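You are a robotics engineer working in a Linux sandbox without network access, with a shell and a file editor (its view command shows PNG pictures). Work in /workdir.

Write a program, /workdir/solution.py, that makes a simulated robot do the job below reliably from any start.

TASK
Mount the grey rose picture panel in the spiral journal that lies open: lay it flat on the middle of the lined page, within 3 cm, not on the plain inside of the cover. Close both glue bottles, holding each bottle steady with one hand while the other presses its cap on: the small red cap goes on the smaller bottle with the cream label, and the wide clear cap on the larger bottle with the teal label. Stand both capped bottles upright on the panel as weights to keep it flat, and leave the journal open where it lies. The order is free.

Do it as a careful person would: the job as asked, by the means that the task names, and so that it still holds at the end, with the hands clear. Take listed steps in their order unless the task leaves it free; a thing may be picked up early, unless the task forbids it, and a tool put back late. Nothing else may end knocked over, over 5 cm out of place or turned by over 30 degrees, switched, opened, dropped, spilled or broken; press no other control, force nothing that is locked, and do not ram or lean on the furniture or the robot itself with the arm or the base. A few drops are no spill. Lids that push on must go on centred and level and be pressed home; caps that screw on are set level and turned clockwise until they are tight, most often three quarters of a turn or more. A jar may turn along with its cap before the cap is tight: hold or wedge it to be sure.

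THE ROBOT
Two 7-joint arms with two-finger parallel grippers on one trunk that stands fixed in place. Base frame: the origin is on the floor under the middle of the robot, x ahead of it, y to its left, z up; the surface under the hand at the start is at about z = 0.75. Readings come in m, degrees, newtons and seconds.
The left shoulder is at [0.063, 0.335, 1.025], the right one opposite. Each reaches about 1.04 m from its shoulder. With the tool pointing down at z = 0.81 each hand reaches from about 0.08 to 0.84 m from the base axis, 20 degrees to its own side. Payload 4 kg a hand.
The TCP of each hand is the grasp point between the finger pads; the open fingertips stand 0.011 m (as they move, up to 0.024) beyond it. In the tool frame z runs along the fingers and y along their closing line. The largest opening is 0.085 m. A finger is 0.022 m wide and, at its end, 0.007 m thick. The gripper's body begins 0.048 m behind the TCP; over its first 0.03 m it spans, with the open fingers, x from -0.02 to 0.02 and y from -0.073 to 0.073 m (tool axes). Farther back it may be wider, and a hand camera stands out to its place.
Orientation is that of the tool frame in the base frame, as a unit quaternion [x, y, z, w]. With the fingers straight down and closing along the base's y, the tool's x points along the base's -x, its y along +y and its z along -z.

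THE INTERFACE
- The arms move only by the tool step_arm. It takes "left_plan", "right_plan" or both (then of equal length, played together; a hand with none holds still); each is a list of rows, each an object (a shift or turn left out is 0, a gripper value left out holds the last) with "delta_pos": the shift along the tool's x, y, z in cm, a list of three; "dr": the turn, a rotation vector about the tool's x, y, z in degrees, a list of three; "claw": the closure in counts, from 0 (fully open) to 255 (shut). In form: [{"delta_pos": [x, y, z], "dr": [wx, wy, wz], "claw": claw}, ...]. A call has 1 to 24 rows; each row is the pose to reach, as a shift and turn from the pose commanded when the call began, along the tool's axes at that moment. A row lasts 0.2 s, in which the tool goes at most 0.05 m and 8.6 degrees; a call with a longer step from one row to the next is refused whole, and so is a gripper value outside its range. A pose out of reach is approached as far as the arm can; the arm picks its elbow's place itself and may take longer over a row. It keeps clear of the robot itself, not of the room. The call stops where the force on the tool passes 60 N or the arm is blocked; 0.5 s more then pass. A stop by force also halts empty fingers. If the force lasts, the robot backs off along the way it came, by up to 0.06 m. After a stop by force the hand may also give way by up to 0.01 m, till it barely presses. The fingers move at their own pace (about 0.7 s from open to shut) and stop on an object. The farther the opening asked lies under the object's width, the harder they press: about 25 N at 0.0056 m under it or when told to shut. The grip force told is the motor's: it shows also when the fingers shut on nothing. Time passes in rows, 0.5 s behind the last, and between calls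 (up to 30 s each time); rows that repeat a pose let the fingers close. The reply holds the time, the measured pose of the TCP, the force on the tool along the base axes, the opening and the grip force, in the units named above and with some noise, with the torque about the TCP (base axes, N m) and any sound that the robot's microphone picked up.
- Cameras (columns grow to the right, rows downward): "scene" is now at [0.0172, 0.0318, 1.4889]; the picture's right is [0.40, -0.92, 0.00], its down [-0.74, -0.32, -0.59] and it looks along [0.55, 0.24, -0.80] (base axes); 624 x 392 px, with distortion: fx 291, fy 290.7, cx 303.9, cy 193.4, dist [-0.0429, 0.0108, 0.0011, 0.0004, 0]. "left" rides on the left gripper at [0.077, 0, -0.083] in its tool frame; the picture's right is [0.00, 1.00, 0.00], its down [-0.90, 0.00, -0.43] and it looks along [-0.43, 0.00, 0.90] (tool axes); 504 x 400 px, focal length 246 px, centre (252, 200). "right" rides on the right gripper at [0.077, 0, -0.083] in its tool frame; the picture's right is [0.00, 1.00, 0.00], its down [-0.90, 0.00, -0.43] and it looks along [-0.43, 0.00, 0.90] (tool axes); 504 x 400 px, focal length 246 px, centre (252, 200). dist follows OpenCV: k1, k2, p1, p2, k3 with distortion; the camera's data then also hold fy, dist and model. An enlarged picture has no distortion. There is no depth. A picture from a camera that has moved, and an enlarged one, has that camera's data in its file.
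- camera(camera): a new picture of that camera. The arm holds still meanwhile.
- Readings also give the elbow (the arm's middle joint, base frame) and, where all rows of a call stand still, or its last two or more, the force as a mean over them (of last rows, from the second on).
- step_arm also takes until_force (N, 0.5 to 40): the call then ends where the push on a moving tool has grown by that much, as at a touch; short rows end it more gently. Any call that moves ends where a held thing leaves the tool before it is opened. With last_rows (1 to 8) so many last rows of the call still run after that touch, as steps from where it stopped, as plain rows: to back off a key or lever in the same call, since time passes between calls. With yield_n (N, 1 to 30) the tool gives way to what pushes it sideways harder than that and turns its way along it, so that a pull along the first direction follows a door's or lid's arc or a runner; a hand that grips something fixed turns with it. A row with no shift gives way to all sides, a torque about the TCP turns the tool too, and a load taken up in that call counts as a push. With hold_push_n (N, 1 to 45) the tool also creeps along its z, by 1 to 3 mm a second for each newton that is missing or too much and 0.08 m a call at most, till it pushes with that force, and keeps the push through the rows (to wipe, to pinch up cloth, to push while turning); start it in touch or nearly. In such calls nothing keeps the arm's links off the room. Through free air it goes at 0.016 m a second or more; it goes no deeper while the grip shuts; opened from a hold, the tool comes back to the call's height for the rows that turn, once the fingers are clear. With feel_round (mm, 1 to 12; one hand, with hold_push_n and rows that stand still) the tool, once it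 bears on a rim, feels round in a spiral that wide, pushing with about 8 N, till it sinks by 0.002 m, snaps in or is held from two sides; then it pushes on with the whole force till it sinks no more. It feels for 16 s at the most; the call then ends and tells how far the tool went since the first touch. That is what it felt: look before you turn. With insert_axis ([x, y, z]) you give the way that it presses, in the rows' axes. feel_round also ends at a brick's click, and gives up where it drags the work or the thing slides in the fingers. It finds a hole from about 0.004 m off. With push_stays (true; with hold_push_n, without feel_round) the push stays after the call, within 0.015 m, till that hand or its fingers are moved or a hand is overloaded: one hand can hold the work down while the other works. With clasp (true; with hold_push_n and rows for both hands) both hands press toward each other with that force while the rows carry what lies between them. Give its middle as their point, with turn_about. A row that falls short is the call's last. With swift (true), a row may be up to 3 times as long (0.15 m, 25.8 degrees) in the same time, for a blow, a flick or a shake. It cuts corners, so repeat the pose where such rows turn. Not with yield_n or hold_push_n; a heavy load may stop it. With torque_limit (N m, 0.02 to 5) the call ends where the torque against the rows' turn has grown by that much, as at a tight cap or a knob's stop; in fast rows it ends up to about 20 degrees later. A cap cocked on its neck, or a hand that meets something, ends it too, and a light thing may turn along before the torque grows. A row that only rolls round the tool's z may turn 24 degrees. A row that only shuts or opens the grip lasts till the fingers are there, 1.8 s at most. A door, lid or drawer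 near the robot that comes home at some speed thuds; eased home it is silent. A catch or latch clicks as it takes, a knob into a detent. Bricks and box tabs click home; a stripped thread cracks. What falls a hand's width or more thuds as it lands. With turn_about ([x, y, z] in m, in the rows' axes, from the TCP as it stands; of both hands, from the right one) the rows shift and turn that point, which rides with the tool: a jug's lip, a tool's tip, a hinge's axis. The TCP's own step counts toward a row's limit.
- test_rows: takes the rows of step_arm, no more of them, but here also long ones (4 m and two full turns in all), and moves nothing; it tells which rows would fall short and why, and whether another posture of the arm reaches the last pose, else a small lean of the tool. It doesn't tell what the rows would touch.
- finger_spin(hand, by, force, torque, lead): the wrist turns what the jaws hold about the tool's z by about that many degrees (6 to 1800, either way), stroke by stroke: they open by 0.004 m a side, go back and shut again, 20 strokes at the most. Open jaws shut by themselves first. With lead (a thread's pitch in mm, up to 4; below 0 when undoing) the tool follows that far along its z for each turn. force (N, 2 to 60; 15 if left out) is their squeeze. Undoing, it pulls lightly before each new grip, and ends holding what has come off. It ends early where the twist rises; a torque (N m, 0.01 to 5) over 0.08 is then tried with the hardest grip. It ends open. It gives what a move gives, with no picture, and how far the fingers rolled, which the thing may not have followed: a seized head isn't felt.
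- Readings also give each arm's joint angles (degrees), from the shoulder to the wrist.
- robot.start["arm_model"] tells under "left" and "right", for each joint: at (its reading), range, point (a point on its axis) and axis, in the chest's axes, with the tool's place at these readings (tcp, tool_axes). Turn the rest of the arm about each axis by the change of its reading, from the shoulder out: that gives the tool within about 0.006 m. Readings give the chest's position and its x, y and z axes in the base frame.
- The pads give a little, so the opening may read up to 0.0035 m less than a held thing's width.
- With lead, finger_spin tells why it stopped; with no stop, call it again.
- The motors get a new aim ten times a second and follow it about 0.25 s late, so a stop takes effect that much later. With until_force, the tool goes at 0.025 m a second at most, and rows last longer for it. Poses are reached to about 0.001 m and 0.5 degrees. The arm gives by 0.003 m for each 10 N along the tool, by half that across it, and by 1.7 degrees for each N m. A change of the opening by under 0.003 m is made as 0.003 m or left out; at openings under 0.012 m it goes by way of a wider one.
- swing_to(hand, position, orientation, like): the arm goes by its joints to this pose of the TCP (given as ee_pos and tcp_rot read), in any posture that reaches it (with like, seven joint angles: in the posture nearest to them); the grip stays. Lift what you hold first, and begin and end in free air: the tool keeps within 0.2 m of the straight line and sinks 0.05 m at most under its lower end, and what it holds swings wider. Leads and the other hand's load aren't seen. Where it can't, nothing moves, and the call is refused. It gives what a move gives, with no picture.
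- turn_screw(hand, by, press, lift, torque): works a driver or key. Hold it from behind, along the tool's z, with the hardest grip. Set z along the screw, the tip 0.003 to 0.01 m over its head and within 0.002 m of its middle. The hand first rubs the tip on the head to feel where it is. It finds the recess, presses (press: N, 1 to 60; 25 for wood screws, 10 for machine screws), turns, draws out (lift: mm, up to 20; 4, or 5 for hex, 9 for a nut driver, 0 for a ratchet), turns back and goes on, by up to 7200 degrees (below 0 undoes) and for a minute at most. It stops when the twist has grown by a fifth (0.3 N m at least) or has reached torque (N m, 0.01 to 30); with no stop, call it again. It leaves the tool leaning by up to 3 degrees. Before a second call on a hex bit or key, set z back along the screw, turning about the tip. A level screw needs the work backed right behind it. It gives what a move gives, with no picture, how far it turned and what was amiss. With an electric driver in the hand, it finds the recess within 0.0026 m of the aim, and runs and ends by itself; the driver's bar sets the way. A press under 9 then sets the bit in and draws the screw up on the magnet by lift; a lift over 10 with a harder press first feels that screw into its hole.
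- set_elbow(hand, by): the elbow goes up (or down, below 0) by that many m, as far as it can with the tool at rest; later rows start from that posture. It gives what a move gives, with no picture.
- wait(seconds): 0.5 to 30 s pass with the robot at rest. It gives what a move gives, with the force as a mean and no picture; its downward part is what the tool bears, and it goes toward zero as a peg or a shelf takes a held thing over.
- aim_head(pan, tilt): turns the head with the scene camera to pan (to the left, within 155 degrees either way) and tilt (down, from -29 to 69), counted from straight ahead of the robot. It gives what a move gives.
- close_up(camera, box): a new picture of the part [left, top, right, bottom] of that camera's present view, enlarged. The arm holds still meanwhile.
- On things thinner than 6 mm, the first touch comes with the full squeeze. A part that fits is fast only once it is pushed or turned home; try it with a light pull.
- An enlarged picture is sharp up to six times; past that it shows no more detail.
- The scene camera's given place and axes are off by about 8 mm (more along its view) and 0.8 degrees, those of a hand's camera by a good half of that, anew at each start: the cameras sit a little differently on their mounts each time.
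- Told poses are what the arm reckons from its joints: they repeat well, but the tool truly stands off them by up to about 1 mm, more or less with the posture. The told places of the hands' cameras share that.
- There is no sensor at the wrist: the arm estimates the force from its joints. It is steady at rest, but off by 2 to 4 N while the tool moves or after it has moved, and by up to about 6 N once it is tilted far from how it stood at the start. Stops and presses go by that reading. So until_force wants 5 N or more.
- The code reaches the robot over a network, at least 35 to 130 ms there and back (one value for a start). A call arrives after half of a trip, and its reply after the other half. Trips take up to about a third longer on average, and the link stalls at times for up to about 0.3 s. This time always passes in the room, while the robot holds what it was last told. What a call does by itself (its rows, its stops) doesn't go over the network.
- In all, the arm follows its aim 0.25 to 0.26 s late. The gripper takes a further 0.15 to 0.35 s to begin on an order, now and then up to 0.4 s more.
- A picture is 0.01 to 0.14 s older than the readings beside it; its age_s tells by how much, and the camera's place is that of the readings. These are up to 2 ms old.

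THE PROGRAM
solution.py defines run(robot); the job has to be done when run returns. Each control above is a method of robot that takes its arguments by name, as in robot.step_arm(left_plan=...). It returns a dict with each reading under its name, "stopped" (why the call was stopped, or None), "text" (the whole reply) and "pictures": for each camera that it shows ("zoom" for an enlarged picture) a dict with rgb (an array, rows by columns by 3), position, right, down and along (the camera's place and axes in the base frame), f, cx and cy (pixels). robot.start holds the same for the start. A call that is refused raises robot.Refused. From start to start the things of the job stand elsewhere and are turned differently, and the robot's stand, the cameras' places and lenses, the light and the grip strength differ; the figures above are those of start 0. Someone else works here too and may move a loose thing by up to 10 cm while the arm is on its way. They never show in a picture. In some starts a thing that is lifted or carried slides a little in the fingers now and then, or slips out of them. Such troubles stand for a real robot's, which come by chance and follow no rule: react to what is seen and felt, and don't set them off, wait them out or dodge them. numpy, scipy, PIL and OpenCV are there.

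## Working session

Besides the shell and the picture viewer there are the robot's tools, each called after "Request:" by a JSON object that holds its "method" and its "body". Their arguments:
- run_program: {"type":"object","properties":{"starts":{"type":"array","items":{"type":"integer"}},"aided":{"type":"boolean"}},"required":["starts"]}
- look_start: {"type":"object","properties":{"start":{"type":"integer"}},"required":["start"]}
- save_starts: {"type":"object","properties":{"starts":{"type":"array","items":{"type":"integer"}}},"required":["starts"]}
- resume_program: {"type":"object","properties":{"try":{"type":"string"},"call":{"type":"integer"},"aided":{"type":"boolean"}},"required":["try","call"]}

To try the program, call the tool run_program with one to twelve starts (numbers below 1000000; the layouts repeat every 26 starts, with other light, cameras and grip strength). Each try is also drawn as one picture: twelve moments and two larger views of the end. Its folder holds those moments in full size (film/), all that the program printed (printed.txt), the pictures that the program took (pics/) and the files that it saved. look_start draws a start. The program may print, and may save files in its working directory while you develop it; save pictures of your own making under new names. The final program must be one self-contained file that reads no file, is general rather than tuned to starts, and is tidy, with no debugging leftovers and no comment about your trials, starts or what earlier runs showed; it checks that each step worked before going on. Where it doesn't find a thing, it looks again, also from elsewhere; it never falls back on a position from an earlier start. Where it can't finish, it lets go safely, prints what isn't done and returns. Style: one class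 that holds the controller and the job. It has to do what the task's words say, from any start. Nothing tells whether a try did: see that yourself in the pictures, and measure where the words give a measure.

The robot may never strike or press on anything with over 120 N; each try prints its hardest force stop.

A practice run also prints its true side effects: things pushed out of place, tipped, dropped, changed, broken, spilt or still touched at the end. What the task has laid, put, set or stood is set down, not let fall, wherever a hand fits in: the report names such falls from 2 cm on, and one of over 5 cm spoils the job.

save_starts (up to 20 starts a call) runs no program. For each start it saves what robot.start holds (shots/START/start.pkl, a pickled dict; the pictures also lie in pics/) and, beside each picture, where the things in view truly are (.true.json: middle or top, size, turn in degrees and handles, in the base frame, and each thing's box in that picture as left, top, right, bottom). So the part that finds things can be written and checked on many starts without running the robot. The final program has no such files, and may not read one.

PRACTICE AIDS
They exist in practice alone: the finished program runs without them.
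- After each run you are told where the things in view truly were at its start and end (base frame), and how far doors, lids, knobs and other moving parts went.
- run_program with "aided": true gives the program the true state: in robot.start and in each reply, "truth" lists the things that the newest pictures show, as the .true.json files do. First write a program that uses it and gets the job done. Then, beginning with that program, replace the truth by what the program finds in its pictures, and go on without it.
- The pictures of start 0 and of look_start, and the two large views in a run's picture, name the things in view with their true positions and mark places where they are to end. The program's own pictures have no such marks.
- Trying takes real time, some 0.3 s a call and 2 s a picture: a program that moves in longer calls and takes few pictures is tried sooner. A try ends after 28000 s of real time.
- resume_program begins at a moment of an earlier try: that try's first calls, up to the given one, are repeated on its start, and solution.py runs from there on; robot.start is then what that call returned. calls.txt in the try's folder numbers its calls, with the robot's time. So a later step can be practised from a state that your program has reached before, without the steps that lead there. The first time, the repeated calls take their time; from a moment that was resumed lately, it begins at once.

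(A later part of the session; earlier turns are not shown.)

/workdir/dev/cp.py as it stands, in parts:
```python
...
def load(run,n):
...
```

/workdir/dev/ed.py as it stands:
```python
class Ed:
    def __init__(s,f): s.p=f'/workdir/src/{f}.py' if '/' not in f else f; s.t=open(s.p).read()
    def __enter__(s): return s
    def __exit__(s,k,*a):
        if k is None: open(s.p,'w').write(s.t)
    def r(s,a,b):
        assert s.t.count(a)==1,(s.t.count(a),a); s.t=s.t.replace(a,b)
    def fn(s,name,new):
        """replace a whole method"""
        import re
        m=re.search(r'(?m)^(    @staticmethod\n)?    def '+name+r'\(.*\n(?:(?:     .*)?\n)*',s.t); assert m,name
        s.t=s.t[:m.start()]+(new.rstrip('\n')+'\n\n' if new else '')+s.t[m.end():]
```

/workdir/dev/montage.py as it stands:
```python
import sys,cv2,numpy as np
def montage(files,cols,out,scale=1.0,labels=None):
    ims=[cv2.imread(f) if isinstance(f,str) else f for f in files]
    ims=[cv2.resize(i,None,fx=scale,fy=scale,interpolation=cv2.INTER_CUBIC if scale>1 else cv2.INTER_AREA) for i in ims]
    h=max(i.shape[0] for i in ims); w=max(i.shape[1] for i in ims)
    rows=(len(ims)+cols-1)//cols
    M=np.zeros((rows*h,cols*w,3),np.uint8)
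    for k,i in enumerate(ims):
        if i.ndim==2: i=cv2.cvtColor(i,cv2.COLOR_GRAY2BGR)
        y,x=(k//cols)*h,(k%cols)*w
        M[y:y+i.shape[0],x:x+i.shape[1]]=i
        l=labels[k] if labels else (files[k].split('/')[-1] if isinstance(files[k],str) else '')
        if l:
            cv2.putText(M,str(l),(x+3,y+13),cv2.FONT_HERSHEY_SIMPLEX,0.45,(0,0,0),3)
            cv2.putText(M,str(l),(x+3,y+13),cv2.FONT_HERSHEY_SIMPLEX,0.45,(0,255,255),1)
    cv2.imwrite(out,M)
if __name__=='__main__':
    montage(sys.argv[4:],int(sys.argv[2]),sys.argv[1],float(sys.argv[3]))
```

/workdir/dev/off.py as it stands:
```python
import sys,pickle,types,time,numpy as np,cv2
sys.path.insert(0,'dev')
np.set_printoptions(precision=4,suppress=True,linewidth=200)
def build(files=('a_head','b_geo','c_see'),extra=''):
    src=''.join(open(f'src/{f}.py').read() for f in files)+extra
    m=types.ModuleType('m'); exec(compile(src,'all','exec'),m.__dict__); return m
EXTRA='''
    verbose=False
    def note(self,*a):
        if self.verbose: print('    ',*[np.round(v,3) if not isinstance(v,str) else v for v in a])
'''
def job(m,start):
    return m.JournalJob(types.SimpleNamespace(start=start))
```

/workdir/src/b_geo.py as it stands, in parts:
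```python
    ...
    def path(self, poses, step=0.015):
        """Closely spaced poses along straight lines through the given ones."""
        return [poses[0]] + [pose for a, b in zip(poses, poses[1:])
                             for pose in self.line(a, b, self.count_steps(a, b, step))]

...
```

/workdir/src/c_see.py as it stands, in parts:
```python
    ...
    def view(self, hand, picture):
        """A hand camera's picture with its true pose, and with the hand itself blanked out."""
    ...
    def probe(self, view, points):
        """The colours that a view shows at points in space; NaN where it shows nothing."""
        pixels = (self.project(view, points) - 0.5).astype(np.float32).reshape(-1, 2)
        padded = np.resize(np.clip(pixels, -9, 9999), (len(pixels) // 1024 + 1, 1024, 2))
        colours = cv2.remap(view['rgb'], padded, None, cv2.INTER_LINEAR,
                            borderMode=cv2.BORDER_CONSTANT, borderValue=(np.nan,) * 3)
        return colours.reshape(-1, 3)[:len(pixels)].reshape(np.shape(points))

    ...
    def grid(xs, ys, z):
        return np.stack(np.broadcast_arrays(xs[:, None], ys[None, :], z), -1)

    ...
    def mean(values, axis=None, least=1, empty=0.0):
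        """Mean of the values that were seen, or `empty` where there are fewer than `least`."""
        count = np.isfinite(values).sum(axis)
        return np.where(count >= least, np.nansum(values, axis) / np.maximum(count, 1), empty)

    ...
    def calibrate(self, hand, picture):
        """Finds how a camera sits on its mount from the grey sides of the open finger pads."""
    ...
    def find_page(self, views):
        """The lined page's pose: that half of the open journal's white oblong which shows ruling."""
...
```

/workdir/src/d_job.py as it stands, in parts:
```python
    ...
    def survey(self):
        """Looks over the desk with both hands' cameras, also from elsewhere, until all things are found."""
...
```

View /workdir/runs/019_start5/film.png

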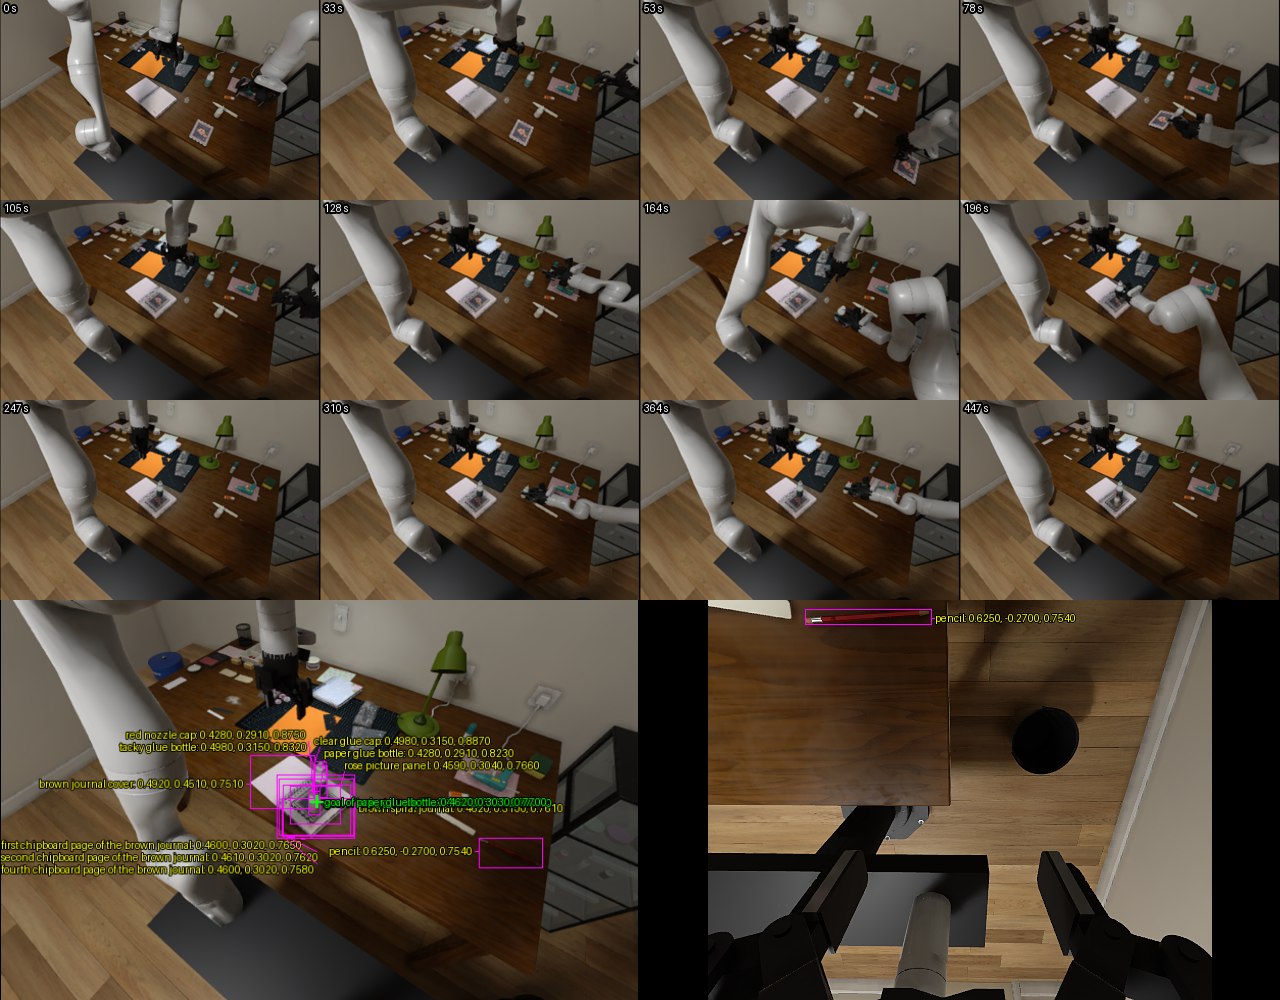

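```bash
cd /workdir && for d in runs/019*; do echo $d $(grep -h "] page" $d/log.txt | head -5 | sed -E 's/.*page //; s/ +/ /g' | tr '\n' '|'); done; cat > dev/t1.py <<'E'
from cp import *
from montage import montage
m,j,V,T=load('019_start10',14); ims=[]
for v in V[:6:2]:
    P=j.grid(np.arange(0.55,0.2,-0.001),np.arange(0.48,0.08,-0.001),m.PAGE)
    ims.append(np.nan_to_num(j.probe(v,P)).clip(0,255).astype(np.uint8)[...,::-1])
montage(ims,3,'v/m.png')
E
python3 dev/t1.py
```

```text
runs/019_start1 0.759 [0.288 1.082] 1.0|0.739 [0.351 5.809] 1.0|0.751 [0.268 5.796] 1.0|0.732 [0.264 4.428] 1.0|
runs/019_start10 0.765 [1.898 1.603] 0.932|0.759 [1.841 1.771] 0.831|0.759 [2.122 1.78 ] 0.88|0.765 [2.021 1.703] 0.846|0.76 [2.101 1.645] 0.881|
runs/019_start11 0.752 [1.295 1.516] 0.991|0.699 [1.489 1.349] 0.73|0.754 [1.073 1.435] 0.986|0.703 [1.341 1.402] 0.979|0.753 [1.311 6.289] 0.99|
runs/019_start5 0.738 [0.19 0.862] 1.0|0.708 [0.197 3.188] 1.0|0.681 [0.172 2.924] 1.0|0.686 [0.129 2.534] 1.0|0.681 [0.164 2.726] 1.0|
runs/019_start6 0.708 [0.104 1.665] 0.98|0.657 [0.073 5.7 ] 0.974|0.644 [0.097 4.897] 0.988|0.64 [0.118 3.67 ] 0.968|
runs/019_start7 0.747 [0.204 1.798] 0.953|0.72 [0.183 5.305] 0.954|0.701 [0.145 4.572] 0.953|0.692 [0.184 4.073] 0.947|
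runs/019_start8 0.711 [0.537 2.419] 0.941|0.691 [0.442 5.598] 0.928|0.688 [0.369 6.865] 0.938|0.662 [0.505 5.228] 0.932|
runs/019_start9 0.722 [0.101 1.534] 1.0|0.714 [0.097 4.005] 1.0|0.717 [0.106 3.298] 1.0|0.701 [0.099 3.435] 0.996|
```

View /workdir/v/m.png

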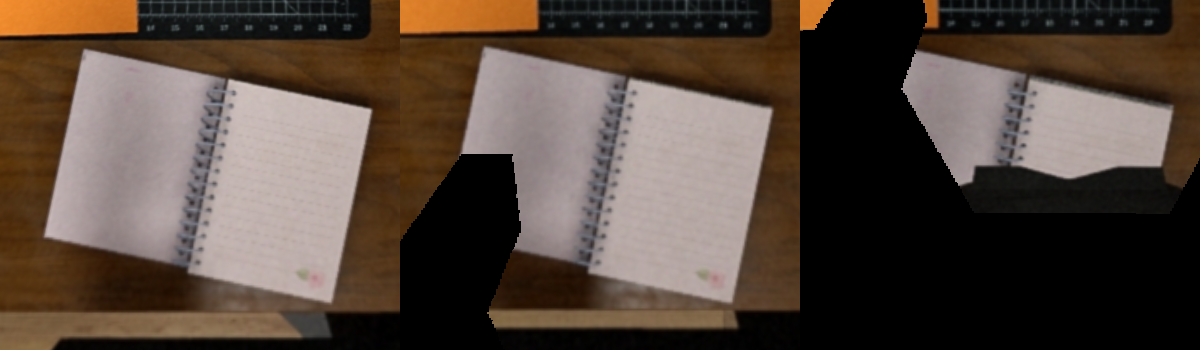

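```bash
cd /workdir && ls runs/019_start10/pics | head -14 | tr '\n' ' '; cat > dev/t1.py <<'E'
from cp import *
from montage import montage
m,j,V,T=load('019_start10',14); ims=[]
for v in (V[4],V[1]):
    ims.append(np.where(np.isnan(v['rgb']),np.float32([255,0,255]),v['rgb']*1.6).clip(0,255).astype(np.uint8)[...,::-1])
montage(ims,2,'v/m.png')
E
python3 dev/t1.py
```

```text
000_left.json 000_left.png 000_right.json 000_right.png 000_scene.json 000_scene.png 009_left.json 009_left.png 010_right.json 010_right.png 012_left.json 012_left.png 013_right.json 013_right.png 
```

View /workdir/v/m.png

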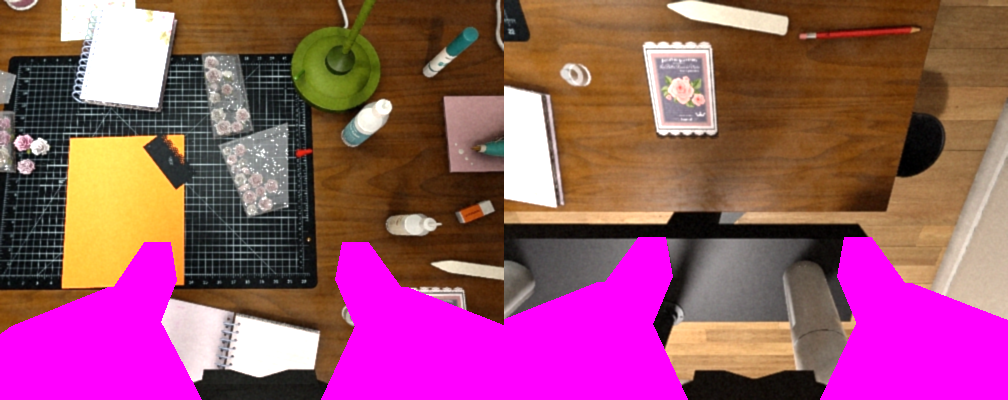

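```bash
cd /workdir && python3 - <<'E'
import sys; sys.path.insert(0,'dev')
from ed import Ed
with Ed('c_see') as e:
    e.r("product((-0.04, 0.034), (-0.045, 0.045), (-0.07, -0.075))","product((0.0, 0.034), (-0.045, 0.045), (-0.037, -0.075))")
    e.r("float(np.abs(shade - cv2.blur(shade, (25, 1))).mean()) if shade.size > 100 else 0.0","float(np.median(np.abs(shade - cv2.blur(shade, (25, 1))))) if shade.size > 200 else 0.0")
E
cat > dev/t1.py <<'E'
from cp import *
from multiprocessing import Pool
def one(f):
    run,n=f.split('/')[1],int(f.split('cp_')[1][:3])
    m,j,V,T=load(run,n); N=[]; j.note=lambda *a:N.append(a)
    for v in V: v['rgb'][363:]=np.nan
    p=j.find_page(V); t=np.array(T['first chipboard page of the brown journal']['centre'])
    r=sorted(N[-1][2]); return f"{run[1:3]}.{run[9:]}:{np.linalg.norm((p[0]-t)[:2])*1000:.0f}mm/{r[0]:.2f}/{r[1]:.2f}"
F=[f for d in sorted(glob.glob('runs/01[89]_start*')) for f in sorted(glob.glob(d+'/cp*survey*'))[:2]]
print(*Pool(4).map(one,F))
E
python3 dev/t1.py; cat > dev/t3.py <<'E'
import sys; sys.path.insert(0,'dev')
from off import *
m=build(extra=EXTRA)
for s in range(12):
    d=pickle.load(open(f'runs/009_start{s}/survey.pkl','rb')); T={k:np.array(v['centre']) for k,v in d['truth'].items()}
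    J=job(m,d['start']); N=[]; J.note=lambda *a:N.append(a)
    ok=[J.calibrate(h,d['start']['pictures'][h]) for h in ('left','right')]
    V=[J.view(h,r['pictures'][h]) for h,r in d['views']]
    p=J.find_page(V); r=sorted(N[-1][2]); print(f"{s}:{np.linalg.norm((p[0]-T['first chipboard page of the brown journal'])[:2])*1000:.0f}mm/{r[0]:.2f}/{r[1]:.2f}",end=' ')
E
python3 dev/t3.py; nproc
```

```text
18.1:3mm/0.29/1.13 18.1:3mm/0.25/1.16 18.2:3mm/0.08/1.43 18.2:3mm/0.08/3.84 18.3:5mm/0.07/1.16 18.3:5mm/0.06/1.07 18.4:3mm/0.27/1.36 18.4:3mm/0.22/2.36 19.1:3mm/0.27/1.12 19.1:3mm/0.30/4.38 19.10:2mm/0.19/1.18 19.10:2mm/0.25/1.15 19.11:6mm/0.16/1.41 19.11:6mm/0.16/1.26 19.5:3mm/0.07/0.81 19.5:3mm/0.07/1.65 19.6:3mm/0.09/1.35 19.6:3mm/0.06/3.15 19.7:4mm/0.06/1.47 19.7:4mm/0.07/2.62 19.8:5mm/0.27/1.30 19.8:5mm/0.24/3.77 19.9:2mm/0.08/1.25 19.9:2mm/0.09/2.97
0:1mm/0.07/1.28 1:2mm/0.09/1.06 2:3mm/0.08/0.52 3:3mm/0.05/1.18 4:4mm/0.08/1.29 5:6mm/0.14/0.75 6:7mm/0.11/1.33 7:4mm/0.13/1.16 8:1mm/0.07/1.22 9:3mm/0.06/1.05 10:3mm/0.18/1.18 11:5mm/0.11/1.42 2
```

```bash
cd /workdir && grep -h -B1 "left the tool" runs/01[5-9]*/log.txt | grep "^\[" | grep -v "way \|\^\|~" | sed -E 's/ +/ /g; s/step_ //; s/q \[[^]]*\] F \[[^]]*\]//; s/; the commanded.*//' | cut -c1-150; grep -h -o "heard: [^|]*" runs/01*/log.txt | sort | uniq -c; grep -h -o "it sank.*\|feel.*\|it felt.*" runs/01*/log.txt | cut -c1-200 | sed -E 's/[-0-9.]+/N/g' | sort | uniq -c; python3 - <<'E'
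import pickle,zlib,glob
for f in glob.glob('/workdir/runs/019_start5/cp_247*'):
    s=pickle.loads(zlib.decompress(open(f,'rb').read()))['job']['state']; print([k for k in s]); print({k:s[k] for k in s if k in('heard','sound','stopped')})
E
```

```text
[157 t235] left [0.791 0.221 0.879]  gap 0.0 H stopped in row 4 (left hand): the held thing left the tool
[141 t209] left [0.686 0.156 0.793]  gap 0.0 H[ 23 18 -21]/96 stopped in row 8 (left hand): the held thing left the tool
[48 t83] right [ 0.423 -0.343 0.767]  gap 0.0652 
[49 t84] right [ 0.424 -0.337 0.781]  gap 0.0663 stopped in row 3 (right hand): the held thing left the tool
[63 t104] right [ 0.409 -0.219 0.859]  gap 0.0 H[ -7 -41 -75]/0 stopped in row 13 (right hand): the held thing left the tool
[89 t138] right [ 0.393 -0.137 0.767]  gap 0.0676 
[90 t139] right [ 0.393 -0.137 0.767]  gap 0.0663 stopped in row 2 (right hand): the held thing left the tool
[105 t164] right [ 0.41 -0.123 0.858]  gap 0.0011 H[-4 -4 0]/35 
[106 t166] right [0.406 0.032 0.859]  gap 0.0 H[-16 -28 -76]/0 stopped in row 8 (right hand): the held thing left the tool
[248 t367] touch [ 1.83 1.118 111.865]
[249 t376] left [0.572 0.103 0.847]  gap 0.0 H[ -9 27 -92]/96 the left tool went since the first touch: [-0.0007, 0.0127, -0.0289] | stopped in row 4 
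[57 t100] right [ 0.473 -0.321 0.768]  gap 0.0637 
[58 t102] right [ 0.477 -0.335 0.768]  gap 0.0659 stopped in row 2 (right hand): the held thing left the tool
[45 t78] right [ 0.419 -0.281 0.767]  gap 0.0669 
[46 t78] right [ 0.419 -0.281 0.768]  gap 0.0633 stopped in row 1 (right hand): the held thing left the tool
[47 t80] right [ 0.424 -0.343 0.767]  gap 0.0673 
[48 t81] right [ 0.423 -0.343 0.768]  gap 0.0616 stopped in row 1 (right hand): the held thing left the tool
[33 t45] right [ 0.318 -0.277 0.767]  gap 0.0685 
[34 t46] right [ 0.317 -0.277 0.767]  gap 0.066 stopped in row 2 (right hand): the held thing left the tool
[152 t240] left [0.738 0.169 0.795]  gap 0.0 H[ 33 37 -22]/96 stopped in row 8 (left hand): the held thing left the tool
[247 t366] right [0.616 0.114 0.855]  gap 0.014 H[ 1 -9 -48]/12 heard: pop | stopped in row 4 (right hand): the held thing left the tool
[25 t42] right [ 0.453 -0.007 0.767]  gap 0.0672 
[26 t43] right [ 0.454 -0.007 0.769]  gap 0.0621 stopped in row 1 (right hand): the held thing left the tool
[27 t48] right [ 0.415 -0.296 0.765]  gap 0.0747 
[28 t49] right [ 0.416 -0.294 0.773]  gap 0.0663 stopped in row 2 (right hand): the held thing left the tool
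[47 t93] right [ 0.367 -0.172 0.767]  gap 0.0671 
[48 t94] right [ 0.371 -0.184 0.768]  gap 0.066 stopped in row 3 (right hand): the held thing left the tool
      1 heard: pop 
     25 heard: snap 
     21 it sank and bears again, or is held from two sides; the commanded pose is now the measured one
['stopped', 'text', 'time', 'left_ee_pos', 'left_tcp_rot', 'left_ft_force', 'left_moment', 'left_finger_gap', 'left_gripper_force', 'left_joint angles', 'left_elbow', 'right_ee_pos', 'right_tcp_rot', 'right_ft_force', 'right_moment', 'right_finger_gap', 'right_gripper_force', 'right_joint angles', 'right_elbow', "right joints allow a turn about the tool's z of", 'chest position', 'chest axes', 'head pan, tilt', 'heard', 'stopped in row 4 (right hand)', 'truth']
{'stopped': 'stopped in row 4 (right hand): the held thing left the tool; the commanded pose is now the measured one', 'heard': 'pop'}
```

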